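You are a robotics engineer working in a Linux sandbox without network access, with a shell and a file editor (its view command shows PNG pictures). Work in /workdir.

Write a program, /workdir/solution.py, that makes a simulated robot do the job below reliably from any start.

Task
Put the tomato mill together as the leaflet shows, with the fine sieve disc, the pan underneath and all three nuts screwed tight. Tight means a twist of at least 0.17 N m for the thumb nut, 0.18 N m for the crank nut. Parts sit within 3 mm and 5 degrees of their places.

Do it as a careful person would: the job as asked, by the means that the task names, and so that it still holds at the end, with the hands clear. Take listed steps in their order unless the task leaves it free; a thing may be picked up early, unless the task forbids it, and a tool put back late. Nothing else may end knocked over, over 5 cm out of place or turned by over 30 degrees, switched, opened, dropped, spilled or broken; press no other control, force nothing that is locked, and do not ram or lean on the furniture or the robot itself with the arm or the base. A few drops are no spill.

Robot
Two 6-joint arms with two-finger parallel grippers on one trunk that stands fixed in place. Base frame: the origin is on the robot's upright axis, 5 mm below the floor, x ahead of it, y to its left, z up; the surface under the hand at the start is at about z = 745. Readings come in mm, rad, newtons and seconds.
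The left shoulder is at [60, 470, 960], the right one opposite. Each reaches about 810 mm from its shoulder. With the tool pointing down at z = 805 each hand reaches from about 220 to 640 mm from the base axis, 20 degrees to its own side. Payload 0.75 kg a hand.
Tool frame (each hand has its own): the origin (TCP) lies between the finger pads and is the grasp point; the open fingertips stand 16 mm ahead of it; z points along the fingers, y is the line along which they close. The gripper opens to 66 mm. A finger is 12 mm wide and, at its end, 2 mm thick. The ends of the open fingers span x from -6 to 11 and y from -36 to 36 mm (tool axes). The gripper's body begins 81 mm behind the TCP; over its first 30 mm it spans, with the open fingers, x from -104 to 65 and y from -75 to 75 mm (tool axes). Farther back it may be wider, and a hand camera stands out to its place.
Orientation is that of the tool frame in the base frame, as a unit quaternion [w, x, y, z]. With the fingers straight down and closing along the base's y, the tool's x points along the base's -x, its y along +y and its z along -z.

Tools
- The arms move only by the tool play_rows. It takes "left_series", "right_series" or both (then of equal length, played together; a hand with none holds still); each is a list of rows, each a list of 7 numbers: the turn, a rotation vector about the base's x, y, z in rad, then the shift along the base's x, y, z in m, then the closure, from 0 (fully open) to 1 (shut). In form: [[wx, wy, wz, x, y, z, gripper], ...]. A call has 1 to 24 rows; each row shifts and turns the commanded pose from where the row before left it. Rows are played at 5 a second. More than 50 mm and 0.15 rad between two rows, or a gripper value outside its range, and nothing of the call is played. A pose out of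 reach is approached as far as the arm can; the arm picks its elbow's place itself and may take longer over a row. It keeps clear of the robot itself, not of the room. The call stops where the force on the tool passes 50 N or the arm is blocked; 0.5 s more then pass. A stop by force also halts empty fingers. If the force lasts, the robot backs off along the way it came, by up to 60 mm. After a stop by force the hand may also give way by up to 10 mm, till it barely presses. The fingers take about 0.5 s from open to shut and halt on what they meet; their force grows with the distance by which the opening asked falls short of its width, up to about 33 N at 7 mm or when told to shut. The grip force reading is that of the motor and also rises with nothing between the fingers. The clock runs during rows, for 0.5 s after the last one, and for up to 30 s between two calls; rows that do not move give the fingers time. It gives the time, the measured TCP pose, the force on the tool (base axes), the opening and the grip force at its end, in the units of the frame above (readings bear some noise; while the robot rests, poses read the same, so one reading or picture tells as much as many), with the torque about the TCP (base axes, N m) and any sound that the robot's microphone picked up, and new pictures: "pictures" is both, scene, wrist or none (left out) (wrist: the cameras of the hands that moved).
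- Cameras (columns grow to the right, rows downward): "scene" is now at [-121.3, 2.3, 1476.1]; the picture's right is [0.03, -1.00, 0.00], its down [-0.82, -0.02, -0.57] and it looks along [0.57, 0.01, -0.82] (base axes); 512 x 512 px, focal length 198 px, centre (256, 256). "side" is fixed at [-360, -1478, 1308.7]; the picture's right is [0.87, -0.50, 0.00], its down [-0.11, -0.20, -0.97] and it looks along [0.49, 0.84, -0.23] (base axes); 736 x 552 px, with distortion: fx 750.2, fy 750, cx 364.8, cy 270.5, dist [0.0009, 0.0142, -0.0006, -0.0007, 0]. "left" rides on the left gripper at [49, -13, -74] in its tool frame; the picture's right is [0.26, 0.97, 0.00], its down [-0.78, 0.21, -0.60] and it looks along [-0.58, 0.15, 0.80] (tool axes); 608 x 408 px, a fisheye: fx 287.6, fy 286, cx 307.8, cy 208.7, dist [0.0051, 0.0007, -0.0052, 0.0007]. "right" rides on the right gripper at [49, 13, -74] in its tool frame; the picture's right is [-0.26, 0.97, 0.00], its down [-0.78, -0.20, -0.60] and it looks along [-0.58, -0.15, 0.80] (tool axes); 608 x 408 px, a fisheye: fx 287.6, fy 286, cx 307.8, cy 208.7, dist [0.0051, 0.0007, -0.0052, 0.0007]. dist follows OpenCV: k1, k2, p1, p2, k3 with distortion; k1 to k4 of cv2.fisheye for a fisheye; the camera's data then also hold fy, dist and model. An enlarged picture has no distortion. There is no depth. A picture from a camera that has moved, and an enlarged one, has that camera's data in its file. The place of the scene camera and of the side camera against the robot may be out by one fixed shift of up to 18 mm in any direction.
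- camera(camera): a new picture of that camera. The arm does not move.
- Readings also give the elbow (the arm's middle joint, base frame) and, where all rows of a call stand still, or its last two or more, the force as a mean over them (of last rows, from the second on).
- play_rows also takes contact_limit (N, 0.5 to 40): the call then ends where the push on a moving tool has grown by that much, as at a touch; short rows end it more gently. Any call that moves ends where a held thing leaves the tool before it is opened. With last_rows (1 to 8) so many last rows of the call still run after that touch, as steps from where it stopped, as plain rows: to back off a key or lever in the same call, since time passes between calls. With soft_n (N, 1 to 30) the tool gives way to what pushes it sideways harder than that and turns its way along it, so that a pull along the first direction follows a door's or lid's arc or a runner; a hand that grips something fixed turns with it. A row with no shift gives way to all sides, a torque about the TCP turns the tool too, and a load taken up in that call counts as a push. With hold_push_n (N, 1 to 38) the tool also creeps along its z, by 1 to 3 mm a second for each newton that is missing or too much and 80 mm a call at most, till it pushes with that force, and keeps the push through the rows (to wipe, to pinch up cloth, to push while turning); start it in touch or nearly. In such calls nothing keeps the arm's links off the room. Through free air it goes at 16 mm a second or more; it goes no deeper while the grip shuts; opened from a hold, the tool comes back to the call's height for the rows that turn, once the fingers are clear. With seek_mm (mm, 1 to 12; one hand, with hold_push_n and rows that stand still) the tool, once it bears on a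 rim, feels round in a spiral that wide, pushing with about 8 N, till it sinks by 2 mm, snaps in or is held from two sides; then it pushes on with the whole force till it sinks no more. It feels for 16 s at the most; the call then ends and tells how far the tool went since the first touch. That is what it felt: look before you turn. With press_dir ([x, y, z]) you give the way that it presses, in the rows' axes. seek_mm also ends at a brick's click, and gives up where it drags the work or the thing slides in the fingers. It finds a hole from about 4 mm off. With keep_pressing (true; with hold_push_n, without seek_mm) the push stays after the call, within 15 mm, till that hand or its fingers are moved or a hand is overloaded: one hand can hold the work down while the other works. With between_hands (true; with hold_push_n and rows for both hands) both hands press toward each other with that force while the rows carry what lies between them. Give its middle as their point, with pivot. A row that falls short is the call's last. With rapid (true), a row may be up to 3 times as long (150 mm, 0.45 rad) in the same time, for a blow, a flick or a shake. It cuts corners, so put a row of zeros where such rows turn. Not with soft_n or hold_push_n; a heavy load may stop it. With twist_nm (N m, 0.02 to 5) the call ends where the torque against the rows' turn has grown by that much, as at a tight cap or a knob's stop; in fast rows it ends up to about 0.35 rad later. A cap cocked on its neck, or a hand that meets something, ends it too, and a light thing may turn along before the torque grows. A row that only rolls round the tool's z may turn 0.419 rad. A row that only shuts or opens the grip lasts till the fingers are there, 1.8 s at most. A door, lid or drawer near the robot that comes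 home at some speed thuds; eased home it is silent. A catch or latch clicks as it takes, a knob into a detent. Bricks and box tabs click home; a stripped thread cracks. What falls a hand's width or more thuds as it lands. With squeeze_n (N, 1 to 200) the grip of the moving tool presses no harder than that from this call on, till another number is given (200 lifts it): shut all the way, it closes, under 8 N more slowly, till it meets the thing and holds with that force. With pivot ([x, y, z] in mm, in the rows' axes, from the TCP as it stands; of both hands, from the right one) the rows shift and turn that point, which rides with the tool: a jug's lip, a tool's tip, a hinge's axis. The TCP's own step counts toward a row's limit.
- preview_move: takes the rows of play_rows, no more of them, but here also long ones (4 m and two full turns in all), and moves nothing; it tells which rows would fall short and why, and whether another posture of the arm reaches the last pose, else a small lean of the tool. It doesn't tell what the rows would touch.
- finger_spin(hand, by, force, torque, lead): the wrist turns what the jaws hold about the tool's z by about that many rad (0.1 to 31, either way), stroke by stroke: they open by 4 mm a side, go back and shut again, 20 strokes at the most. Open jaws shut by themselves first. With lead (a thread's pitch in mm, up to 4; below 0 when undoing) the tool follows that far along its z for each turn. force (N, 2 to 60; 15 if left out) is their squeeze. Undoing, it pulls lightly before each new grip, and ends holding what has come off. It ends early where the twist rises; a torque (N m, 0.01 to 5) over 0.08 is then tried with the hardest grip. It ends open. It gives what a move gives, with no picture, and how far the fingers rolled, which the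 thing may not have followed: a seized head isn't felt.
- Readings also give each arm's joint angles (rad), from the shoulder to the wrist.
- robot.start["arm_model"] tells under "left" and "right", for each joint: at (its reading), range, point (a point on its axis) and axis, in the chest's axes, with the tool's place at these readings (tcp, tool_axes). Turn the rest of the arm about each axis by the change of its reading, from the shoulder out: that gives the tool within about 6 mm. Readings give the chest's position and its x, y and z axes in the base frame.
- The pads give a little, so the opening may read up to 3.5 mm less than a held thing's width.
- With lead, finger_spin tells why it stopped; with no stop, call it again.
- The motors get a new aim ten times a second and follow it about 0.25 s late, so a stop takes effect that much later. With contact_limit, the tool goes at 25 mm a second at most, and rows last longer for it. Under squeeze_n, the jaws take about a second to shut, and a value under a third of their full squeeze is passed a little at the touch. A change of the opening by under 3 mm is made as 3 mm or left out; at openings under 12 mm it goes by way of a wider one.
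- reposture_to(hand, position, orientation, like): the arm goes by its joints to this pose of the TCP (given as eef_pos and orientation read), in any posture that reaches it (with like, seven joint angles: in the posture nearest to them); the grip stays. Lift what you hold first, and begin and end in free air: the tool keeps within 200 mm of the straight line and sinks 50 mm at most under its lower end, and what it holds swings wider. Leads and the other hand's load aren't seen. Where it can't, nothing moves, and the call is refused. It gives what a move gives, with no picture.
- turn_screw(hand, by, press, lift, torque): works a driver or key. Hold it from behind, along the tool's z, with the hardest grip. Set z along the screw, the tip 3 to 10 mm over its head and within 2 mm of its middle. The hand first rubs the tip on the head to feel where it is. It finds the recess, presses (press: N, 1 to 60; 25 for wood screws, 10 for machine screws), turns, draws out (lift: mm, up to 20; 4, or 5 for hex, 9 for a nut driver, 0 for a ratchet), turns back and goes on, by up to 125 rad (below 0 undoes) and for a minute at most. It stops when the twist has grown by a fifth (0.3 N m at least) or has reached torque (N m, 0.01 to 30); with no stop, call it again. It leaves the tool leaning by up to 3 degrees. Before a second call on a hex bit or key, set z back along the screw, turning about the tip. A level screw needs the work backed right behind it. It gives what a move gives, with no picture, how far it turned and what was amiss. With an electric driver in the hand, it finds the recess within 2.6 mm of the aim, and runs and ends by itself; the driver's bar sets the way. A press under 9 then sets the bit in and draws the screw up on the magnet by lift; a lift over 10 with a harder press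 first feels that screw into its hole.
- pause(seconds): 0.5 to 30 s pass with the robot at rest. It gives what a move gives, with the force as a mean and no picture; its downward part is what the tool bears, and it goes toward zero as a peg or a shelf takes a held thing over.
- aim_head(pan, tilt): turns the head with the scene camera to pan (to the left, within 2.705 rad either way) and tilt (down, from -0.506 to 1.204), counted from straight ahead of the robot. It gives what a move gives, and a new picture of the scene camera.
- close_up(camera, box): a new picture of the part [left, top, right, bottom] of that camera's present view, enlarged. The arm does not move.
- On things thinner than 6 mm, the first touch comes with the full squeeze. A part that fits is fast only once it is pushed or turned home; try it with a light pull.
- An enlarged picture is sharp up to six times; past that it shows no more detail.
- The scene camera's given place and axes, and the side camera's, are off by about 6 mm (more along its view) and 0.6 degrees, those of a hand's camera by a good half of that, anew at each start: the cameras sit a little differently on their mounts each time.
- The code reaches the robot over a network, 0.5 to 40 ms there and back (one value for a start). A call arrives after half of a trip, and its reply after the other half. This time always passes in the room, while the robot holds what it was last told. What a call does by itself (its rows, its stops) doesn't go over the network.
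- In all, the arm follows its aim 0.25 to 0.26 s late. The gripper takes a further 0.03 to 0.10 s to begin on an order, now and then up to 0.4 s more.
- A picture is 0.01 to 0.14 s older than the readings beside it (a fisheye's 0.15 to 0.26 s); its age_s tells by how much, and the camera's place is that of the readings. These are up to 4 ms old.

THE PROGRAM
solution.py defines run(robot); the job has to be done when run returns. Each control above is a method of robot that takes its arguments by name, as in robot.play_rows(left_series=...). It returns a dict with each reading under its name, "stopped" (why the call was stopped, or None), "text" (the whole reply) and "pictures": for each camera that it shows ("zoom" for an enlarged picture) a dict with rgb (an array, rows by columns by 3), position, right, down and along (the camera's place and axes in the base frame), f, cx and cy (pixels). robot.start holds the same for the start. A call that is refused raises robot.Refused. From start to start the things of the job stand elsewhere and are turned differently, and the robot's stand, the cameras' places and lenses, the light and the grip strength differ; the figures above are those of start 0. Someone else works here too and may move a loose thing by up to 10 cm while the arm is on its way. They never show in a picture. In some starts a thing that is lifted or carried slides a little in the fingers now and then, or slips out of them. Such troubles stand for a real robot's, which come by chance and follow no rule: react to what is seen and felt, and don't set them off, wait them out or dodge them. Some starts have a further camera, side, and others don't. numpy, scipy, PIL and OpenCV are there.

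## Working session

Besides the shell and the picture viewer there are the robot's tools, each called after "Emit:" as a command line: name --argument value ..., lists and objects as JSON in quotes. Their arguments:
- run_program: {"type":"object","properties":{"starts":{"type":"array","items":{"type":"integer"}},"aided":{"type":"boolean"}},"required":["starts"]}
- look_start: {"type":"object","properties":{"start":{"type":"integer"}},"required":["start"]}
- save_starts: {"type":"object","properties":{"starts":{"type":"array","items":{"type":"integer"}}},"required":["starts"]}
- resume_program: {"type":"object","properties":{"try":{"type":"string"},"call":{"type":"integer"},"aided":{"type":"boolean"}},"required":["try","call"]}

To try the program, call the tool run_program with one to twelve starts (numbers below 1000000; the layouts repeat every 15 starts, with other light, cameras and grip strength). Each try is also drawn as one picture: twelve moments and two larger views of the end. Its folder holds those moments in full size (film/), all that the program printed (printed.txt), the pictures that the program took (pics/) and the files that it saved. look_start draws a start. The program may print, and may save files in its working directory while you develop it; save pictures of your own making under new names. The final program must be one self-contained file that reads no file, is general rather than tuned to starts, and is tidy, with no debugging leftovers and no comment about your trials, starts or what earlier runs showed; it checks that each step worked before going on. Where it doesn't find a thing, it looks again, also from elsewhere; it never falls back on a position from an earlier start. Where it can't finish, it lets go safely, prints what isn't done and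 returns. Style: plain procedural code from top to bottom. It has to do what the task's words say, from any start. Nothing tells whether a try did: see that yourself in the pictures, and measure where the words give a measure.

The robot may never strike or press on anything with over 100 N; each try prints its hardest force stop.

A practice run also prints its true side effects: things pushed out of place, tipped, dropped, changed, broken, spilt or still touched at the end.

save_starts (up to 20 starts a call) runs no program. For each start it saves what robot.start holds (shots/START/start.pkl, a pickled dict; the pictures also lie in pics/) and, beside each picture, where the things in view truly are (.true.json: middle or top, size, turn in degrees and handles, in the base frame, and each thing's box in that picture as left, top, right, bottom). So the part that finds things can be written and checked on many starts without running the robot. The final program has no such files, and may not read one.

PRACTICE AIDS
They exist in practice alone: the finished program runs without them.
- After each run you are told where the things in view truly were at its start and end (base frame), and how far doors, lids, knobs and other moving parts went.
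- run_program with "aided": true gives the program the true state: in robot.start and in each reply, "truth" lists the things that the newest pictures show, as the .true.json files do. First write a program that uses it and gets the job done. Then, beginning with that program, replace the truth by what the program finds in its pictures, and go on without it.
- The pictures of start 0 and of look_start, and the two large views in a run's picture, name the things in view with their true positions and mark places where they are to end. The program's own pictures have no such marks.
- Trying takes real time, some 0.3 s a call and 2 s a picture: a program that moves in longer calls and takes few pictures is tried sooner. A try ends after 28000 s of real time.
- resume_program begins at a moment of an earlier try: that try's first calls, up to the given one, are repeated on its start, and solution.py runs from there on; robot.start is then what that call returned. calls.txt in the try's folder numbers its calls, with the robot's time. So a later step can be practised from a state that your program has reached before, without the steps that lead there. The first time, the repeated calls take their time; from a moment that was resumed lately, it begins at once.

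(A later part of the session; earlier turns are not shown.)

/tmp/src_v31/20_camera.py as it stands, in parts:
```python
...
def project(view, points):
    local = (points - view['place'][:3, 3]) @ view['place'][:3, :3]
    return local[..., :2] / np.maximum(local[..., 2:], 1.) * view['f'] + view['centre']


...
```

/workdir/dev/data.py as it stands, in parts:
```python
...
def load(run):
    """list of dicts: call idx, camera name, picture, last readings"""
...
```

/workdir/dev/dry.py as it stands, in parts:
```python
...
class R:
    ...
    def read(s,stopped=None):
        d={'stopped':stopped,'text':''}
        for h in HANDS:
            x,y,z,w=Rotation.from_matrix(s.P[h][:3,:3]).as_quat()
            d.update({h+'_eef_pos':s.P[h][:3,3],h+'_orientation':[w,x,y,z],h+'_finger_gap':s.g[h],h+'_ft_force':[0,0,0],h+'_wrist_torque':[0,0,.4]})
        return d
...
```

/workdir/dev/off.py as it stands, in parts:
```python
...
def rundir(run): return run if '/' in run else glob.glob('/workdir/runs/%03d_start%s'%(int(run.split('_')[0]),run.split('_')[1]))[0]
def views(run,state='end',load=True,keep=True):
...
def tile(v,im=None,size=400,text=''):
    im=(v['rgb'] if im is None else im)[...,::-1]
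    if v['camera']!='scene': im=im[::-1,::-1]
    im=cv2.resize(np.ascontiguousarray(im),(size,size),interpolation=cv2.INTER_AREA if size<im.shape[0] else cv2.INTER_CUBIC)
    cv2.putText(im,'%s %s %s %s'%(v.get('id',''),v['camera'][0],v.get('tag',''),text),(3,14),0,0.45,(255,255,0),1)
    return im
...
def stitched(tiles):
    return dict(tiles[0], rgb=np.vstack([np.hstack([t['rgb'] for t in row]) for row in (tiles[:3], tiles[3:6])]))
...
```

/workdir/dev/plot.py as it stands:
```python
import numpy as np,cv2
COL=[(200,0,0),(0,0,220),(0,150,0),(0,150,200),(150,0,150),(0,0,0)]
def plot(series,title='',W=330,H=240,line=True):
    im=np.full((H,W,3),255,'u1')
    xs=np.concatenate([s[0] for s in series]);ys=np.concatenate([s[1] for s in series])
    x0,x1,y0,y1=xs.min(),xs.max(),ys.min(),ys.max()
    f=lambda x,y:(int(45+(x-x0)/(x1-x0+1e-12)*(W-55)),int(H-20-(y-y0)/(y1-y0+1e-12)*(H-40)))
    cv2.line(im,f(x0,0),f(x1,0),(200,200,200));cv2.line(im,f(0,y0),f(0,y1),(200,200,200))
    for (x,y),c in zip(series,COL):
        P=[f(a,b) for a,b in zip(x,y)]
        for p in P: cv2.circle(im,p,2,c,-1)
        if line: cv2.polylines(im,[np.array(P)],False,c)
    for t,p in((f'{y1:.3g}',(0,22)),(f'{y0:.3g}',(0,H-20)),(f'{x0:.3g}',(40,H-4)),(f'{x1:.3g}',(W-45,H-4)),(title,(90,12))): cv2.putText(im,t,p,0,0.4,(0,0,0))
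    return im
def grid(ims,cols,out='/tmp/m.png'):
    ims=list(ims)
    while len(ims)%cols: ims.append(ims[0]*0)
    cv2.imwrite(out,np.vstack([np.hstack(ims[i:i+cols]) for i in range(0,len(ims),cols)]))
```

```bash
cd /workdir && for s in 0 3 12; do echo == $s; grep "thumb nut" runs/032_start$s/out.txt | cut -c1-170; done
```

```text
== 0
58   search thumb nut [(0.91, [459, -156], 0), (0.9, [449, -221], 0), (0.38, [570, -295], 0)]
481   see thumb nut [124] 0.92 0.92 0.92 [459.4 -156.1 754.6 yaw -0.0 tilt -0.0 -0.0]
483   see thumb nut [124, 125] 0.84 0.84 0.82 0.84 [459.6 -156.2 754.6 yaw -0.1 tilt 0.0 0.0]
483   see thumb nut [125] 0.90 [459.9 -156.2 754.6 yaw -0.1 tilt -0.0 0.0]
485   at grip thumb nut 0 [ 0.65  0.79  1.33  0.02  1.04 -0.05] [ 0.2  0.1 -0.6]
497 DROPPED thumb nut 50 ([460.0, -155.0, 761.0], -93.0, 0, [755.0, 768.0]) from [ 460. -156.]
503   search thumb nut [(0.9, [449, -221], 0), (0.9, [460, -154], 0), (0.09, [527, -150], 0)]
512   inspect thumb nut [132, 133] 0.81 0.0 [449.5 -221.9 754.5 yaw -28.2 tilt -0.0 0.7] 1
516   see thumb nut [134] 0.91 0.91 0.91 [449.3 -221.8 754.5 yaw -28.2 tilt -0.0 0.7]
518   see thumb nut [134, 135] 0.86 0.86 0.82 0.83 [449.7 -222.1 753.6 yaw -28.1 tilt -0.0 0.7]
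518   see thumb nut [135] 0.97 [450.0 -222.1 753.6 yaw -28.1 tilt -0.0 0.7]
520   at grip thumb nut 0 [ 0.56  0.67  1.58 -0.    0.92 -0.17] [-0.5  0.3 -1.5]
524   see thumb nut [136] 0.97 0.58 [447.8 -220.9 802.6 yaw -28.0 tilt -1.2 2.2]
524   held thumb nut [-2.1 1.0 0.2 yaw -0.0 tilt -1.8 0.3] 22.1
524 RECOVERED thumb nut
540   see thumb nut [137] 0.15 0.15 0.13 [460.5 -222.0 754.6 yaw 0.0 tilt 0.0 -0.0]
540 trouble the thumb nut is not where it was expected
551   search thumb nut [(0.91, [460, -155], 0), (0.42, [380, -63], 0), (0.38, [551, -285], 0)]
561   inspect thumb nut [144, 145] 0.78 0.0 [460.6 -155.3 754.1 yaw 0.8 tilt 0.1 0.5] 1
565   see thumb nut [146] 0.93 0.93 0.93 [460.3 -155.5 754.1 yaw 0.8 tilt 0.1 0.5]
567   see thumb nut [146, 147] 0.56 0.52 0.48 0.46 [460.3 -155.5 754.1 yaw 0.8 tilt 0.1 0.5]
567   see thumb nut [147] 0.18 [460.3 -155.4 754.1 yaw 0.8 tilt 0.1 0.5]
567 trouble the thumb nut is not where it was expected
579   search thumb nut [(0.9, [444, -235], 0), (0.42, [380, -63], 0), (0.35, [571, -295], 0)]
588   inspect thumb nut [154, 155] 0.58 0.0 [444.8 -235.8 754.1 yaw -0.2 tilt -1.1 0.5] 1
592   see thumb nut [156] 0.92 0.92 0.92 [444.4 -235.7 754.1 yaw -0.2 tilt -1.1 0.5]
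594   see thumb nut [156, 157] 0.88 0.88 0.82 0.81 [444.6 -236.0 753.8 yaw -0.3 tilt -1.1 0.5]
594   see thumb nut [157] 0.96 [444.8 -236.2 753.8 yaw -0.3 tilt -1.1 0.5]
596   at grip thumb nut 0 [ 0.54  0.62  1.66 -0.    0.87  0.37] [-0.5  0.7 -0.1]
608 DROPPED thumb nut 80 ([445.0, -238.0, 761.0], -102.0, 0, [755.0, 768.0]) from [ 445. -236.]
614   search thumb nut [(0.91, [444, -237], 0), (0.42, [380, -63], 0), (0.37, [551, -285], 0)]
623   inspect thumb nut [164, 165] 0.83 0.0 [445.0 -237.6 753.7 yaw -33.5 tilt -0.8 0.4] 1
627   see thumb nut [166] 0.96 0.96 0.96 [444.8 -237.5 753.7 yaw -33.4 tilt -0.8 0.4]
629   see thumb nut [166, 167] 0.94 0.94 0.87 0.91 [444.9 -237.5 753.6 yaw -33.4 tilt -0.8 0.4]
629   see thumb nut [167] 0.96 [445.0 -237.6 753.6 yaw -33.4 tilt -0.8 0.4]
633   at grip thumb nut 0 [ 0.54  0.63  1.65 -0.    0.89  0.25] [-0.6 -0.6 -1. ]
637   see thumb nut [168] 0.97 0.87 [444.5 -239.0 801.7 yaw -33.4 tilt -0.7 -0.2]
637   held thumb nut [0.5 -0.3 0.2 yaw 0.0 tilt 0.6 -0.5] 22.7
637 RECOVERED thumb nut
== 3
58   search thumb nut [(0.93, [404, -160], 0), (0.92, [405, -227], 0), (0.31, [534, -282], 0)]
411   see thumb nut [111] 0.87 0.87 0.87 [404.4 -160.4 744.5 yaw -0.0 tilt 0.0 0.0]
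413   see thumb nut [111, 112] 0.95 0.95 0.90 0.92 [404.6 -160.5 743.8 yaw 0.0 tilt 0.0 0.0]
413   see thumb nut [112] 0.97 [404.5 -160.5 743.8 yaw 0.0 tilt 0.0 0.0]
415   at grip thumb nut 0 [ 0.74  0.67  1.62 -0.01  0.83  0.02] [-0.3 -0.3 -1.1]
427 DROPPED thumb nut 120 ([406.0, -157.0, 751.0], -106.0, 0, [744.0, 758.0]) from [ 405. -160.]
433   search thumb nut [(0.93, [406, -155], 0), (0.92, [405, -227], 0), (0.44, [565, -173], 0)]
442   inspect thumb nut [119, 120] 0.96 0.0 [406.5 -155.9 743.3 yaw 21.1 tilt -0.1 0.4] 0
446   see thumb nut [121] 0.24 0.24 0.14 [406.9 -164.0 743.3 yaw 21.1 tilt -0.1 0.4]
446 trouble the thumb nut is not where it was expected
457   search thumb nut [(0.94, [394, -183], 0), (0.92, [405, -227], 0), (0.43, [565, -173], 0)]
466   inspect thumb nut [128, 129] 0.91 0.0 [394.9 -183.7 743.7 yaw 5.6 tilt -0.2 0.2] 0
470   see thumb nut [130] 0.93 0.93 0.93 [394.8 -183.6 743.7 yaw 5.6 tilt -0.2 0.2]
472   see thumb nut [130, 131] 0.89 0.88 0.88 0.81 [395.0 -183.8 743.3 yaw 5.5 tilt -0.2 0.2]
472   see thumb nut [131] 0.96 [395.1 -183.8 743.3 yaw 5.5 tilt -0.2 0.2]
474   at grip thumb nut 0 [ 0.72  0.61  1.74 -0.02  0.76  0.08] [-0.7 -0.1 -0.7]
478   see thumb nut [132] 0.32 0.57 [403.1 -176.0 782.9 yaw 5.0 tilt -18.7 -11.2]
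478   see thumb nut [132] 0.58 0.96 0.54 [392.2 -180.7 792.8 yaw 8.9 tilt -0.0 -0.3]
478   held thumb nut [-2.2 3.6 0.5 yaw 3.6 tilt 0.3 -0.5] 22.4
478 RECOVERED thumb nut
494   see thumb nut [133] 0.83 0.83 0.83 [405.3 -227.3 744.5 yaw -0.0 tilt 0.0 0.0]
496   see thumb nut [133, 134] 0.93 0.93 0.85 0.92 [405.4 -227.5 743.5 yaw -0.0 tilt -0.0 -0.0]
496   see thumb nut [134] 0.98 [405.2 -227.5 743.5 yaw -0.0 tilt 0.0 0.0]
505   at grip thumb nut 0 [ 0.62  0.57  1.82 -0.02  0.74  0.08] [-1.5 -1.8 -1.2]
516 DROPPED thumb nut 180 ([409.0, -221.0, 751.0], -96.0, 0, [744.0, 758.0]) from [ 405. -228.]
522   search thumb nut [(0.92, [409, -218], 0), (0.78, [371, -58], 0), (0.45, [565, -173], 0)]
531   inspect thumb nut [141, 142] 0.9 0.0 [409.8 -219.1 743.1 yaw 5.7 tilt -0.2 0.1] 0
535   see thumb nut [143] 0.96 0.96 0.96 [409.6 -219.2 743.1 yaw 5.7 tilt -0.2 0.1]
537   see thumb nut [143, 144] 0.86 0.88 0.84 0.85 [409.5 -219.0 744.0 yaw 5.6 tilt -0.2 0.1]
537   see thumb nut [144] 0.93 [409.6 -219.0 744.0 yaw 5.6 tilt -0.2 0.1]
543   at grip thumb nut 0 [ 0.63  0.59  1.77 -0.01  0.77  0.17] [-0.4  0.6  0.8]
547   see thumb nut [145] 0.93 0.94 [409.8 -217.3 793.1 yaw 5.8 tilt 0.1 0.0]
547   held thumb nut [0.2 0.1 0.1 yaw 0.0 tilt 0.1 0.2] 22.8
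547 RECOVERED thumb nut
== 12
58   search thumb nut [(0.91, [447, -182], 0), (0.91, [449, -113], 0), (0.31, [580, -243], 0)]
466   see thumb nut [114] 0.88 0.88 0.88 [445.1 -184.5 756.7 yaw -0.0 tilt -0.0 -0.0]
468   see thumb nut [114, 115] 0.97 0.97 0.90 0.95 [445.7 -184.9 755.2 yaw 0.0 tilt -0.0 -0.0]
468   see thumb nut [115] 0.96 [445.6 -185.0 755.2 yaw 0.0 tilt -0.0 -0.0]
471   at grip thumb nut 10 [ 0.69  0.62  1.68 -0.15  0.69  0.1 ] [-0.1 -0.1 -0. ]
482 DROPPED thumb nut 50 ([447.0, -117.0, 764.0], -92.0, 0, [758.0, 771.0]) from [ 446. -185.]
488   search thumb nut [(0.92, [446, -185], 0), (0.82, [447, -114], 0), (0.24, [443, -257], 0)]
497   inspect thumb nut [122, 123] 0.9 0.0 [447.0 -186.4 755.0 yaw -5.6 tilt 0.3 0.1] 0
501   see thumb nut [124] 0.96 0.96 0.96 [446.7 -185.9 755.0 yaw -5.6 tilt 0.3 0.1]
503   see thumb nut [124, 125] 0.73 0.72 0.72 0.71 [447.1 -186.2 754.8 yaw -5.6 tilt 0.3 0.1]
503   see thumb nut [125] 0.98 [447.4 -186.4 754.8 yaw -5.7 tilt 0.3 0.1]
511   at grip thumb nut 10 [ 0.69  0.63  1.67 -0.18  0.7   0.22] [ 0.9 -0.2  0.4]
515   see thumb nut [126] 0.90 0.61 [446.7 -186.0 805.2 yaw -5.4 tilt 0.6 -1.8]
515   held thumb nut [0.7 -1.7 0.3 yaw 0.0 tilt 0.3 -1.5] 23.4
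515 RECOVERED thumb nut
531   see thumb nut [127] 0.79 0.79 0.83 [447.3 -114.8 756.7 yaw -0.1 tilt 0.0 -0.0]
533   see thumb nut [127, 128] 0.94 0.93 0.89 0.93 [448.0 -115.0 755.0 yaw -0.0 tilt -0.0 -0.0]
533   see thumb nut [128] 0.97 [448.0 -115.1 755.0 yaw 0.0 tilt 0.0 -0.0]
535   at grip thumb nut 10 [ 0.78  0.74  1.44 -0.13  0.8   0.  ] [-0.9 -0.3  0.1]
546 DROPPED thumb nut 180 ([487.0, -104.0, 764.0], -53.0, 180, [758.0, 771.0]) from [ 448. -115.]
552   search thumb nut [(0.75, [484, -101], 0), (0.54, [354, -75], 0), (0.24, [443, -256], 0)]
563   inspect thumb nut [135, 136] 0.81 0.0 [488.4 -102.8 750.1 yaw 13.6 tilt 0.3 -0.5] 1
567   see thumb nut [137] 0.86 0.56 0.86 [488.7 -102.7 750.1 yaw 13.6 tilt 0.3 -0.5]
569   see thumb nut [137, 138] 0.74 0.77 0.75 0.63 [488.6 -102.6 751.0 yaw 13.6 tilt 0.3 -0.5]
569   see thumb nut [138] 0.80 [488.9 -102.9 751.0 yaw 13.6 tilt 0.3 -0.5]
578   at grip thumb nut 10 [ 0.76  0.87  1.19 -0.17  0.92  0.29] [0.8 1.3 4.2]
582   see thumb nut [139] 0.37 0.45 [484.8 -104.5 807.0 yaw 13.9 tilt -10.1 -6.0]
582   see thumb nut [139] 0.46 0.82 0.49 [492.9 -105.6 798.6 yaw 10.3 tilt -0.4 -0.9]
582   held thumb nut [4.3 -4.3 0.7 yaw -3.5 tilt -0.8 -0.2] 22.9
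582 RECOVERED thumb nut
```

```bash
cd /workdir && cat > /tmp/a.py <<'E'
exec(open('/workdir/dev/off.py').read())
ims=[]
for r,k in (('32_6',2),('32_0',2),('32_5',2),('32_9',2),('32_12',2)):
    V=views(r,'drop%d'%k);C=pickle.load(open(rundir(r)+'/cases.pkl','rb'))[k-1]
    w=stitched(V[C['looks'][0]:]);p=project(w,np.array(C['true']['centre'])).astype(int)
    im=w['rgb'][max(p[1]-130,0):p[1]+130,p[0]-130:p[0]+130,::-1]
    ims.append(cv2.resize(im,(400,400),interpolation=cv2.INTER_CUBIC))
    if r=='32_6': ims+=[tile(V[i]) for i in (96,97,98)]
V=views('32_12');ims+=[tile(V[i]) for i in (135,136,137,138)]
cv2.imwrite('/tmp/m.png',np.vstack([np.hstack(ims[i:i+4]) for i in (0,4,8)]))
E
python3 /tmp/a.py; for s in 0 5 9 12; do sed -n '/DROPPED rotor/,/RECOVERED rotor/p' runs/032_start$s/out.txt | cut -c1-150; done
```

```text
236 DROPPED rotor 80 ([615.0, -175.0, 809.0], -104.0, 34, [736.0, 882.0]) from [ 616. -201.]
242   search rotor [(0.34, [539, -180], 0), (0.32, [525, -274], 0), (0.31, [532, -230], 0)]
242   search rotor [(0.41, [523, -301], 28), (0.39, [541, -188], 21), (0.36, [526, -257], 16)]
252   inspect rotor [82, 83] 0.2 0.0 [510.9 -301.6 776.9 yaw 171.7 tilt -20.5 23.4] 33
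262   inspect rotor [84, 85] 0.19 0.0 [530.4 -188.9 767.2 yaw 170.7 tilt -20.6 8.5] 23
272   inspect rotor [86, 87] 0.21 0.0 [511.9 -252.0 779.5 yaw 158.5 tilt -7.8 12.1] 15
272   search rotor [(0.33, [446, -116], 0), (0.32, [525, -274], 0), (0.32, [212, -86], 0)]
272   search rotor [(0.36, [526, -257], 16), (0.35, [223, -90], 15), (0.34, [503, -221], 127)]
282   inspect rotor [88, 89] 0.22 0.41 [230.1 -92.3 768.5 yaw 173.1 tilt 5.9 -2.0] 6
293   inspect rotor [90, 91] 0.18 0.0 [503.3 -223.7 799.6 yaw -163.3 tilt -46.9 17.3] 119
298   search rotor [(0.48, [576, -86], 0), (0.33, [573, -275], 0), (0.32, [518, -156], 0)]
298   search rotor [(0.64, [624, -199], 33), (0.47, [488, -171], 11), (0.42, [612, -210], 23)]
307   inspect rotor [93, 94] 0.79 0.0 [616.4 -204.1 767.4 yaw -12.3 tilt -0.9 33.0] 35
313   see rotor [95] 0.78 0.78 0.78 [615.9 -203.7 767.7 yaw -11.5 tilt -1.1 32.6]
315   see rotor [95, 96] 0.76 0.76 0.75 0.69 [616.2 -204.0 767.6 yaw -11.8 tilt -0.9 32.7]
315   see rotor [96] 0.79 [616.0 -204.1 768.1 yaw -10.4 tilt -1.0 32.8]
319   at grip rotor 40 [ 0.62  0.92  0.96 -0.49  0.95  0.02] [ 0.5  0.1 -0.7]
323   see rotor [97] 0.70 0.72 [615.1 -203.2 812.3 yaw -10.5 tilt -0.7 32.7]
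323   held rotor [0.1 -0.2 -0.2 yaw 1.1 tilt 0.1 0.1] 10.4
323 RECOVERED rotor
202 DROPPED rotor 180 ([599.0, -251.0, 796.0], -91.0, 18, [729.0, 864.0]) from [ 567. -281.]
208   search rotor [(0.35, [472, -329], 0), (0.32, [469, -352], 0), (0.27, [484, -264], 0)]
208   search rotor [(0.6, [607, -271], 17), (0.43, [397, -331], 116), (0.36, [479, -294], 19)]
218   inspect rotor [71, 72] 0.62 0.0 [605.6 -269.4 746.4 yaw 10.3 tilt -4.5 17.0] 18
224   see rotor [73] 0.84 0.84 0.62 [604.4 -270.1 747.1 yaw 0.2 tilt -4.4 16.9]
226   see rotor [73, 74] 0.82 0.82 0.84 0.81 [604.7 -270.4 746.5 yaw 0.2 tilt -4.3 17.0]
226   see rotor [74] 0.87 [604.5 -270.7 747.0 yaw 0.1 tilt -4.3 17.1]
229   at grip rotor 15 [ 0.45  0.89  0.99 -0.21  1.17 -0.2 ] [ 0.2  0.  -1.4]
233   see rotor [75] 0.83 0.87 [603.9 -272.0 794.7 yaw 0.5 tilt -3.2 16.7]
233   held rotor [0.2 -0.1 0.8 yaw 0.5 tilt 0.8 -0.6] 10.9
233 RECOVERED rotor
232 DROPPED rotor 80 ([612.0, -106.0, 794.0], -103.0, 22, [722.0, 866.0]) from [ 611. -137.]
238   search rotor [(0.36, [532, -200], 0), (0.34, [534, -226], 0), (0.29, [532, -174], 0)]
238   search rotor [(0.67, [629, -120], 22), (0.41, [532, -146], 23), (0.38, [532, -209], 28)]
248   inspect rotor [82, 83] 0.82 0.0 [625.8 -120.3 747.2 yaw -10.6 tilt -13.8 17.3] 23
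254   see rotor [84] 0.77 0.77 0.77 [625.5 -120.3 747.7 yaw -10.2 tilt -13.8 17.1]
256   see rotor [84, 85] 0.74 0.73 0.74 0.73 [626.3 -120.3 747.5 yaw -10.1 tilt -14.0 17.2]
256   see rotor [85] 0.85 [626.4 -120.4 747.6 yaw -9.9 tilt -13.9 17.5]
258   at grip rotor 30 [ 0.68  0.96  0.94 -0.4   0.78 -0.13] [-0.4 -0.2 -1.4]
262   see rotor [86] 0.77 0.77 [625.1 -120.2 794.0 yaw -10.4 tilt -13.5 17.5]
262   held rotor [-0.2 0.6 0.3 yaw -0.6 tilt 0.2 0.1] 10.6
262 RECOVERED rotor
215 DROPPED rotor 50 ([628.0, -130.0, 816.0], -87.0, 25, [741.0, 892.0]) from [ 617. -139.]
221   search rotor [(0.35, [531, -227], 0), (0.31, [529, -202], 0), (0.29, [498, -74], 0)]
221   search rotor [(0.51, [613, -141], 24), (0.39, [549, -67], 123), (0.35, [531, -209], 19)]
231   inspect rotor [72, 73] 0.51 0.0 [612.4 -141.8 767.5 yaw 165.0 tilt 19.4 16.3] 26
241   inspect rotor [74, 75] 0.29 0.0 [575.1 -72.6 781.5 yaw 1.1 tilt 29.0 38.2] 123
251   inspect rotor [76, 77] 0.2 0.0 [534.5 -210.3 755.8 yaw 171.4 tilt -7.7 9.4] 12
251   search rotor [(0.35, [531, -227], 0), (0.31, [529, -202], 0), (0.29, [498, -74], 0)]
251   search rotor [(0.51, [613, -141], 24), (0.4, [491, -195], 127), (0.32, [223, -87], 19)]
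261   inspect rotor [78, 79] 0.22 0.0 [500.5 -199.0 797.6 yaw -91.8 tilt -49.5 -2.0] 120
266   search rotor [(0.46, [622, -132], 0), (0.42, [529, -137], 0), (0.3, [642, -36], 0)]
266   search rotor [(0.64, [614, -139], 25), (0.49, [603, -58], 22), (0.45, [555, -105], 22)]
275   inspect rotor [81, 82] 0.79 0.0 [612.3 -142.1 767.8 yaw 0.4 tilt 19.2 16.2] 26
281   see rotor [83] 0.87 0.87 0.87 [611.1 -142.0 768.6 yaw 1.0 tilt 19.0 16.0]
283   see rotor [83, 84] 0.72 0.72 0.72 0.73 [611.7 -142.3 768.2 yaw 0.5 tilt 19.1 16.2]
283   see rotor [84] 0.83 [611.7 -142.5 768.5 yaw 0.4 tilt 19.1 16.2]
286   at grip rotor 60 [ 0.55  0.93  0.94  0.04  0.71 -0.33] [ 0.4 -0.7 -1.2]
290   see rotor [85] 0.80 0.76 [611.9 -142.8 805.3 yaw 2.6 tilt 17.6 15.0]
290   held rotor [3.3 2.1 0.6 yaw 1.9 tilt -2.5 -2.2] 11.3
290 RECOVERED rotor
```

View /tmp/m.png

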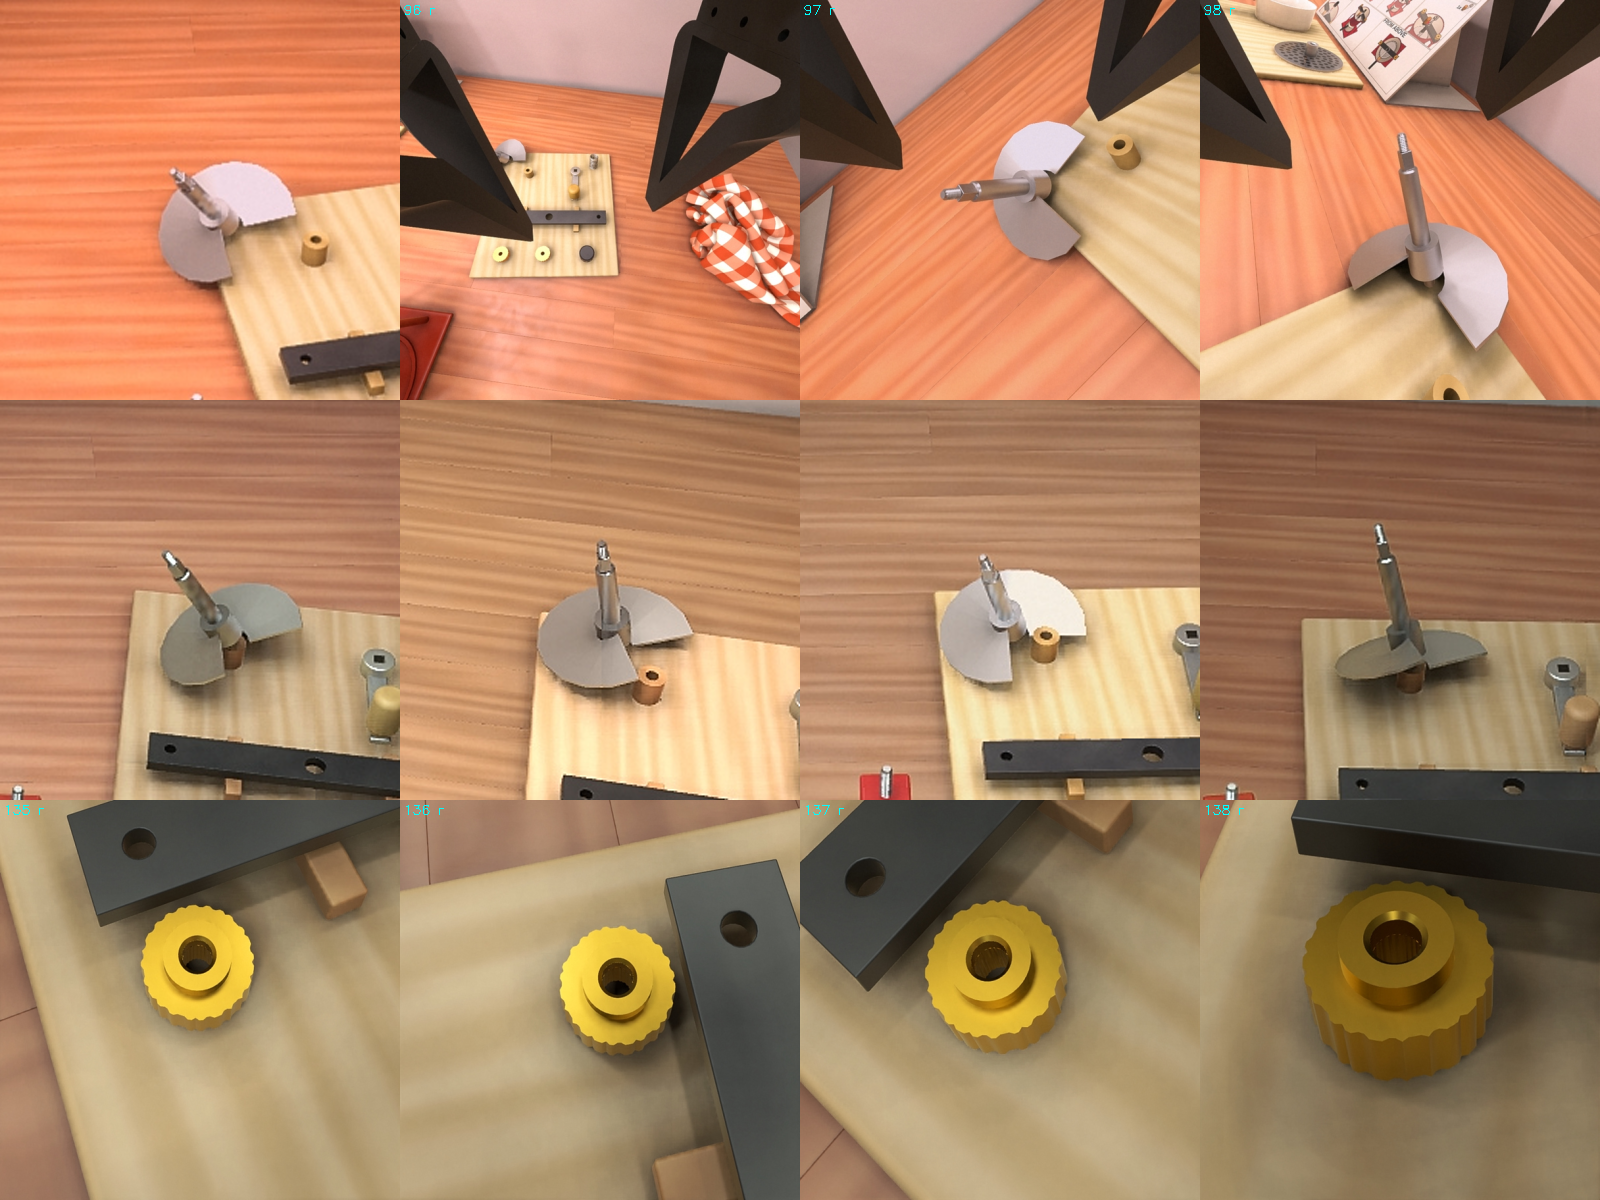

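```bash
cd /workdir && cat dev/trace.py; python3 dev/trace.py runs/032_start6 right 390 402; python3 dev/trace.py runs/032_start6 right 113 126; python3 dev/trace.py runs/032_start5 right 422 470
```

```text
import sys,pickle
exec(open('src/10_arm.py').read())
np.set_printoptions(precision=1,suppress=True,linewidth=200,floatmode='fixed')
run,h,a,b=sys.argv[1],sys.argv[2],int(sys.argv[3]),int(sys.argv[4])
L=pickle.load(open(run+'/log.pkl','rb'))
def pose(r): S['now']=r;return read_pose(h)
P=pose(L[0][2])
for i,(n,kw,r) in enumerate(L):
    if h+'_eef_pos' not in r: continue
    T=pose(r)
    if a<=i<=b and (h+'_series' in kw or n!='play_rows'):
        C=P
        for row in kw.get(h+'_series',[]): C=stepped(C,np.array(row[:6])*[1,1,1,1000,1000,1000])
        print(i,len(kw.get(h+'_series',[])),'dc',np.round((inverse(h,C)-inverse(h,P))*1000).astype(int),'dq',np.round((inverse(h,T)-inverse(h,P))*1000).astype(int),T[:3,3],'q12',inverse(h,T)[1:3].round(2).tolist(),'F',r[h+'_ft_force'],r[h+'_wrist_torque'][2],r[h+'_finger_gap'],(r['stopped'] or '')[:60])
    P=T
391 2 dc [0 0 0 0 0 0] dq [0 0 0 0 0 0] [ 479.0 -600.4  897.9] q12 [0.37, 1.62] F [4.7, -2.4, 2.3] -0.05 66.0 
392 5 dc [  -1 -107 -193   -1  274    3] dq [   0  -81 -192   -1  275   -1] [ 479.6 -601.0  988.7] q12 [0.29, 1.43] F [1.0, -1.1, -5.7] 0.01 66.0 
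393 17 dc [1254 -135  213   32 -119 1723] dq [1271 -118  166  -15  -52 1749] [ 292.1 -137.8  989.3] q12 [0.17, 1.59] F [6.5, 7.6, 1.0] -0.01 66.0 
394 5 dc [  -4  117  164    5 -258   -2] dq [  -2   90  170    3 -262   -1] [ 292.8 -136.9  904.4] q12 [0.26, 1.76] F [1.4, 1.4, 3.9] 0.0 66.0 
395 1 dc [0 0 0 0 0 0] dq [0 0 0 0 0 0] [ 292.8 -136.9  904.3] q12 [0.26, 1.76] F [0.6, 1.6, 4.6] 0.06 66.0 
397 2 dc [0 0 0 0 0 0] dq [0 0 0 0 0 0] [ 292.8 -136.9  904.3] q12 [0.26, 1.76] F [1.7, 2.0, 4.5] 0.04 66.0 
398 14 dc [    2    22    45    -4   -80 -1742] dq [  -19    13    24    20   -84 -1504] [ 300.8 -132.6  893.2] q12 [0.27, 1.79] F [1.4, 4.5, 0.6] -0.09 65.7 stopped in row 14 (right hand): the arm was blocked (hand on
399 1 dc [0 0 0 0 0 0] dq [ 0  1 -1  0  1  2] [ 300.8 -132.3  893.3] q12 [0.27, 1.79] F [0.6, 2.9, 1.4] -0.11 65.7 
400 2 dc [0 0 0 0 0 0] dq [0 0 0 0 0 0] [ 300.8 -132.3  893.3] q12 [0.27, 1.79] F [2.2, 4.5, 1.1] -0.1 65.7 
401 5 dc [ -2 -74 -62  -1 122   1] dq [ -3 -55 -54  -6 123 -13] [ 300.2 -137.4  929.8] q12 [0.22, 1.73] F [-0.1, 0.0, -5.3] -0.02 66.0 
402 4 dc [   1  -58 -113   -1  181   -3] dq [  -6  -50 -123    2  183   -7] [ 301.2 -139.8  985.2] q12 [0.17, 1.61] F [1.1, 0.6, -6.8] 0.04 66.0 
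114 2 dc [0 0 0 0 0 0] dq [-1  3 -2  0  3 -2] [341.7  -7.8 929.3] q12 [0.71, 0.92] F [-5.8, -10.3, -1.3] -0.01 50.1 
115 5 dc [   0   31  114    0 -143   10] dq [  -1   22  122    2 -150    5] [341.4  -8.3 881.2] q12 [0.73, 1.04] F [2.2, 2.1, 3.6] 0.05 50.1 
116 1 dc [  1   0 -11  -2   6   1] dq [ 1  9 -8 -2  8  1] [341.4  -8.4 879.0] q12 [0.74, 1.04] F [-9.1, -14.6, -1.2] 0.0 50.1 
117 1 dc [  0   0 -13   0  14   1] dq [  0   2 -15   0  17   0] [341.6  -8.2 882.5] q12 [0.74, 1.02] F [-7.0, -13.1, -1.4] 0.04 50.1 
118 2 dc [0 0 0 0 0 0] dq [ 0 -1 -2  0  3  2] [341.7  -8.3 883.5] q12 [0.74, 1.02] F [-9.1, -14.3, -0.1] 0.07 24.6 
119 24 dc [-109 -392  660   -4 -292 -115] dq [ -81 -375  644   17 -303  -41] [ 315.8 -113.6  885.3] q12 [0.37, 1.66] F [9.7, 23.3, -4.8] -0.67 24.9 
120 2 dc [0 0 0 0 0 0] dq [ 0 -1  2  0 -3  1] [ 315.8 -113.7  885.3] q12 [0.37, 1.67] F [9.8, 22.7, -5.8] -0.71 24.9 
122 24 dc [ 274  -10   50  -10  -43 1597] dq [ 276  -34   74  -21    0 1403] [204.9 -79.8 879.9] q12 [0.33, 1.74] F [-5.7, -9.2, 0.5] 1.1 26.1 
123 15 dc [  68  108 -175   19   60  700] dq [ 42  42 -65  -2  33 201] [192.6 -62.4 879.4] q12 [0.38, 1.67] F [0.1, 4.7, 4.1] 0.0 25.8 stopped in row 7 (right hand): the arm was blocked; the comm
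124 1 dc [0 0 0 0 0 0] dq [0 0 0 0 0 0] [192.6 -62.4 879.4] q12 [0.38, 1.67] F [1.3, 4.3, 3.1] 0.05 25.8 
125 2 dc [0 0 0 0 0 0] dq [-1  0  1  0 -3  2] [193.1 -62.1 879.4] q12 [0.38, 1.67] F [2.0, 5.6, 1.0] 0.0 37.8 
126 5 dc [  2 -68 -67   1 117  -1] dq [ -1 -50 -66   4 116  -6] [193.2 -60.8 919.1] q12 [0.33, 1.61] F [-0.3, -0.6, -6.1] 0.04 37.8 
423 7 dc [  -4 -253 -232    3  488  -12] dq [  -4 -226 -269    5  504   -8] [ 445.9 -321.7  986.7] q12 [0.25, 1.49] F [1.9, 1.1, -6.7] -0.02 25.3 
424 24 dc [ 381  476 -631   46 -458  195] dq [ 382  459 -611   37 -479  192] [533.3 -29.2 976.7] q12 [0.7, 0.88] F [-14.4, -12.8, -4.1] 0.03 25.3 
425 7 dc [ 52  61 -84   5 -65  26] dq [ 53  66 -90  -2 -58  30] [527.9  12.6 977.0] q12 [0.77, 0.79] F [-14.1, -14.8, -2.7] 0.07 25.3 
426 24 dc [   1  213 -307  -11  282    4] dq [   2  186 -257   -8  241    9] [525.2  12.6 930.4] q12 [0.96, 0.54] F [-5.8, -4.9, -0.4] -0.05 25.3 
427 24 dc [   2  216 -233   -7  303    4] dq [   0  212 -214   -6  290    0] [501.0 -12.0 850.5] q12 [1.17, 0.32] F [4.1, 3.1, -0.9] 0.01 25.3 
428 20 dc [   2  164 -126   -4  223    5] dq [  4  70  66  -7 132   0] [465.4 -46.0 785.5] q12 [1.24, 0.39] F [-7.0, -7.0, -1.6] 0.0 25.3 
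429 24 dc [ -2  53 -48   4 -14  -2] dq [ -3   4  26   4 -50   0] [468.7 -44.3 774.9] q12 [1.24, 0.41] F [-4.5, -4.3, 1.2] -0.02 25.3 
430 13 dc [ -1  14  -1   2 -15   1] dq [ -2  -9  46   0 -44  -4] [469.2 -45.3 766.2] q12 [1.23, 0.46] F [7.0, 5.4, 0.2] 0.04 25.3 
431 7 dc [ -1 -54  69  -3 -38  -4] dq [ -2  -6  36   2 -18  -4] [467.0 -48.6 759.2] q12 [1.23, 0.5] F [21.6, 21.7, -7.8] 0.02 25.3 
432 2 dc [0 0 0 0 0 0] dq [  3 -13  15  -6 -13   0] [467.6 -47.4 762.2] q12 [1.22, 0.51] F [17.7, 18.0, -5.4] -0.02 37.4 
433 2 dc [  1 -13  40  -4 -25  -3] dq [ -4 -24  58   2 -36  -3] [467.0 -50.5 759.4] q12 [1.19, 0.57] F [20.2, 20.2, -6.3] 0.05 37.4 
434 2 dc [0 0 0 0 0 0] dq [ 3  0  0 -6  0  1] [466.7 -50.2 759.5] q12 [1.19, 0.57] F [8.3, 8.3, -5.9] -0.02 49.0 
435 14 dc [   0 -120   68   -1   28    0] dq [ -1 -60  17  -4  55  16] [464.9 -54.1 790.4] q12 [1.13, 0.59] F [16.9, 17.3, -17.1] -0.13 49.3 
436 24 dc [  -4 -265  273    1 -127    3] dq [  2  -7  22   2  -5 -10] [461.4 -55.2 788.1] q12 [1.12, 0.61] F [-11.5, -10.3, -0.3] 0.0 49.3 stopped in row 5 (right hand): the force on the tool passed 
437 1 dc [0 0 0 0 0 0] dq [0 0 0 0 0 0] [461.4 -55.2 788.1] q12 [1.12, 0.61] F [-10.6, -11.1, -0.6] -0.03 49.3 
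438 2 dc [0 0 0 0 0 0] dq [-1  1  4  0 -2  0] [461.4 -56.0 786.7] q12 [1.13, 0.61] F [-10.0, -9.0, -1.2] 0.0 61.4 
439 13 dc [  0 -77 -22   0  79  -1] dq [ 10   6 -37  -6  85  10] [451.9 -59.1 795.3] q12 [1.13, 0.57] F [8.8, 11.1, -22.1] 0.01 61.4 
440 24 dc [   2 -176  216    0 -103    3] dq [-4  1  1 -4  0  0] [453.7 -61.4 794.5] q12 [1.13, 0.58] F [1.3, 0.1, -4.3] -0.03 61.4 stopped in row 5 (right hand): the force on the tool passed 
441 1 dc [0 0 0 0 0 0] dq [ 0  0  1  0 -1  1] [453.8 -61.5 794.4] q12 [1.13, 0.58] F [0.4, 0.4, -4.4] 0.0 61.4 
442 2 dc [0 0 0 0 0 0] dq [ -6  -3  17   2 -14   4] [455.5 -64.3 790.9] q12 [1.13, 0.59] F [6.9, 5.4, -5.8] -0.02 65.9 
443 12 dc [ -4 -60 -48   0  86   1] dq [ 20   6 -90  -4 116   5] [445.6 -59.1 815.1] q12 [1.14, 0.5] F [-6.4, -4.5, -17.3] 0.09 65.9 
444 24 dc [   6 -135  179    1  -90    3] dq [-26  -1  35  -4 -22   7] [454.4 -72.3 805.7] q12 [1.13, 0.54] F [-16.6, -18.4, -6.3] 0.04 65.9 stopped in row 7 (right hand): the force on the tool passed 
445 1 dc [0 0 0 0 0 0] dq [0 0 0 0 0 0] [454.5 -72.4 805.7] q12 [1.13, 0.54] F [-16.9, -18.4, -6.2] 0.01 65.9 
446 2 dc [0 0 0 0 0 0] dq [0 0 0 0 0 1] [454.5 -72.4 805.6] q12 [1.13, 0.54] F [-17.2, -18.7, -6.3] 0.01 65.9 
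447 17 dc [   2   36 -171   -1  153   -4] dq [  15  111 -296    2  215    2] [448.9 -65.7 829.0] q12 [1.25, 0.24] F [-7.1, -5.7, -9.8] 0.14 65.9 
448 24 dc [   2 -144  228    0 -121    1] dq [-27  14 109 -10 -62  10] [453.4 -84.9 790.8] q12 [1.26, 0.35] F [-13.2, -12.6, -8.4] -0.03 65.9 stopped in row 11 (right hand): the force on the tool passed
449 1 dc [0 0 0 0 0 0] dq [-3 -4 12  0 -6  3] [454.0 -86.4 789.5] q12 [1.26, 0.36] F [-12.5, -11.3, -7.0] 0.02 65.9 
450 2 dc [0 0 0 0 0 0] dq [0 0 0 0 0 0] [454.0 -86.4 789.5] q12 [1.26, 0.36] F [-12.5, -12.1, -6.8] -0.01 65.9 
451 24 dc [ -1  25 -66  -1  57  -4] dq [  7 -10  26  -5   6  -2] [448.5 -87.8 788.7] q12 [1.25, 0.39] F [-15.9, -13.9, -10.7] 0.11 65.9 
452 22 dc [   1 -103   50   -1   16   -1] dq [-23   5 -23  -5  39  18] [ 455.2 -100.2  793.5] q12 [1.25, 0.37] F [-1.0, -1.2, -5.7] 0.04 65.9 stopped in row 17 (right hand): the force on the tool passed
453 1 dc [0 0 0 0 0 0] dq [ 0 -2  5  0 -3  0] [ 455.2 -100.4  793.3] q12 [1.25, 0.37] F [-1.9, -1.6, -5.6] 0.03 65.9 
454 2 dc [0 0 0 0 0 0] dq [ 0  1 -3  0  1  0] [ 455.3 -100.4  793.3] q12 [1.25, 0.37] F [-1.2, -1.9, -5.7] 0.01 65.9 
455 24 dc [  2  44 -97  -2  71  -7] dq [ 11 -10  41  -5   0  -2] [ 446.9 -101.3  789.2] q12 [1.24, 0.41] F [-19.7, -17.4, -9.9] 0.12 65.9 
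456 23 dc [   2 -108   51   -1   17    0] dq [  -5   24 -147  -17  115   24] [ 453.1 -103.4  818.2] q12 [1.26, 0.26] F [-3.0, -4.1, -19.3] 0.3 65.0 
457 24 dc [   0 -111  189   -1 -100   10] dq [-24  -7 137  12 -77 -23] [ 452.3 -118.8  785.2] q12 [1.26, 0.4] F [12.1, 11.3, -2.4] 0.03 65.9 stopped in row 14 (right hand): the force on the tool passed
458 1 dc [0 0 0 0 0 0] dq [-1  0  0  0  0  2] [ 452.5 -119.0  785.1] q12 [1.26, 0.4] F [11.7, 10.1, -1.4] 0.01 65.9 
459 2 dc [0 0 0 0 0 0] dq [0 0 0 0 0 0] [ 452.5 -119.0  785.1] q12 [1.26, 0.4] F [12.4, 9.9, -2.2] 0.02 65.9 
460 24 dc [  2  45 -96  -2  66  -5] dq [ -4 -13  22  -2   5   3] [ 451.6 -123.1  787.4] q12 [1.24, 0.42] F [-8.0, -8.3, -1.3] -0.01 65.9 
461 24 dc [  2 -91  21   0  33  -1] dq [  5  10 -45 -10  61  24] [ 448.3 -124.8  796.8] q12 [1.25, 0.38] F [29.0, 26.3, -24.1] 0.01 65.9 
462 4 dc [ 0 -3  3  0  0  0] dq [  7   4 -17   0  15   3] [ 445.7 -122.0  799.6] q12 [1.26, 0.36] F [4.1, 6.5, -22.8] 0.03 65.9 
463 24 dc [  0 -97 152   0 -78  10] dq [-22  -1  42   1 -29  -4] [ 450.8 -132.4  788.7] q12 [1.26, 0.4] F [12.7, 10.8, -1.8] -0.01 65.9 stopped in row 4 (right hand): the force on the tool passed 
464 1 dc [0 0 0 0 0 0] dq [ 0 -1  2  0 -1  0] [ 450.7 -132.4  788.6] q12 [1.26, 0.4] F [11.2, 10.4, -1.8] 0.0 65.9 
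465 2 dc [0 0 0 0 0 0] dq [0 0 0 0 0 0] [ 450.7 -132.4  788.6] q12 [1.26, 0.4] F [12.1, 10.5, -0.8] -0.04 65.9 
466 24 dc [  2  44 -95  -3  65  -7] dq [  2 -10  40  -1 -14  -5] [ 446.8 -134.5  784.1] q12 [1.25, 0.45] F [5.2, 4.5, -5.0] -0.03 65.9 
467 24 dc [  3 -95  31  -1  27  -1] dq [  4  -9 -61 -15  74  36] [ 447.6 -134.4  808.0] q12 [1.24, 0.38] F [22.8, 19.1, -19.7] -0.06 65.9 
468 5 dc [ 0 -4  3  0  0  0] dq [ 0 -3  7  0 -2  0] [ 447.3 -134.9  808.1] q12 [1.23, 0.39] F [25.3, 21.3, -20.9] -0.1 65.9 
469 24 dc [  0 -93 134   0 -71  10] dq [-14   0  31   5 -15 -18] [ 448.7 -141.9  800.4] q12 [1.23, 0.42] F [4.9, 3.2, -1.4] 0.09 65.9 stopped in row 4 (right hand): the force on the tool passed 
470 1 dc [0 0 0 0 0 0] dq [ 0  1 -2  0  1  0] [ 448.8 -141.9  800.4] q12 [1.24, 0.42] F [1.8, 2.6, -0.3] 0.13 65.9 
```

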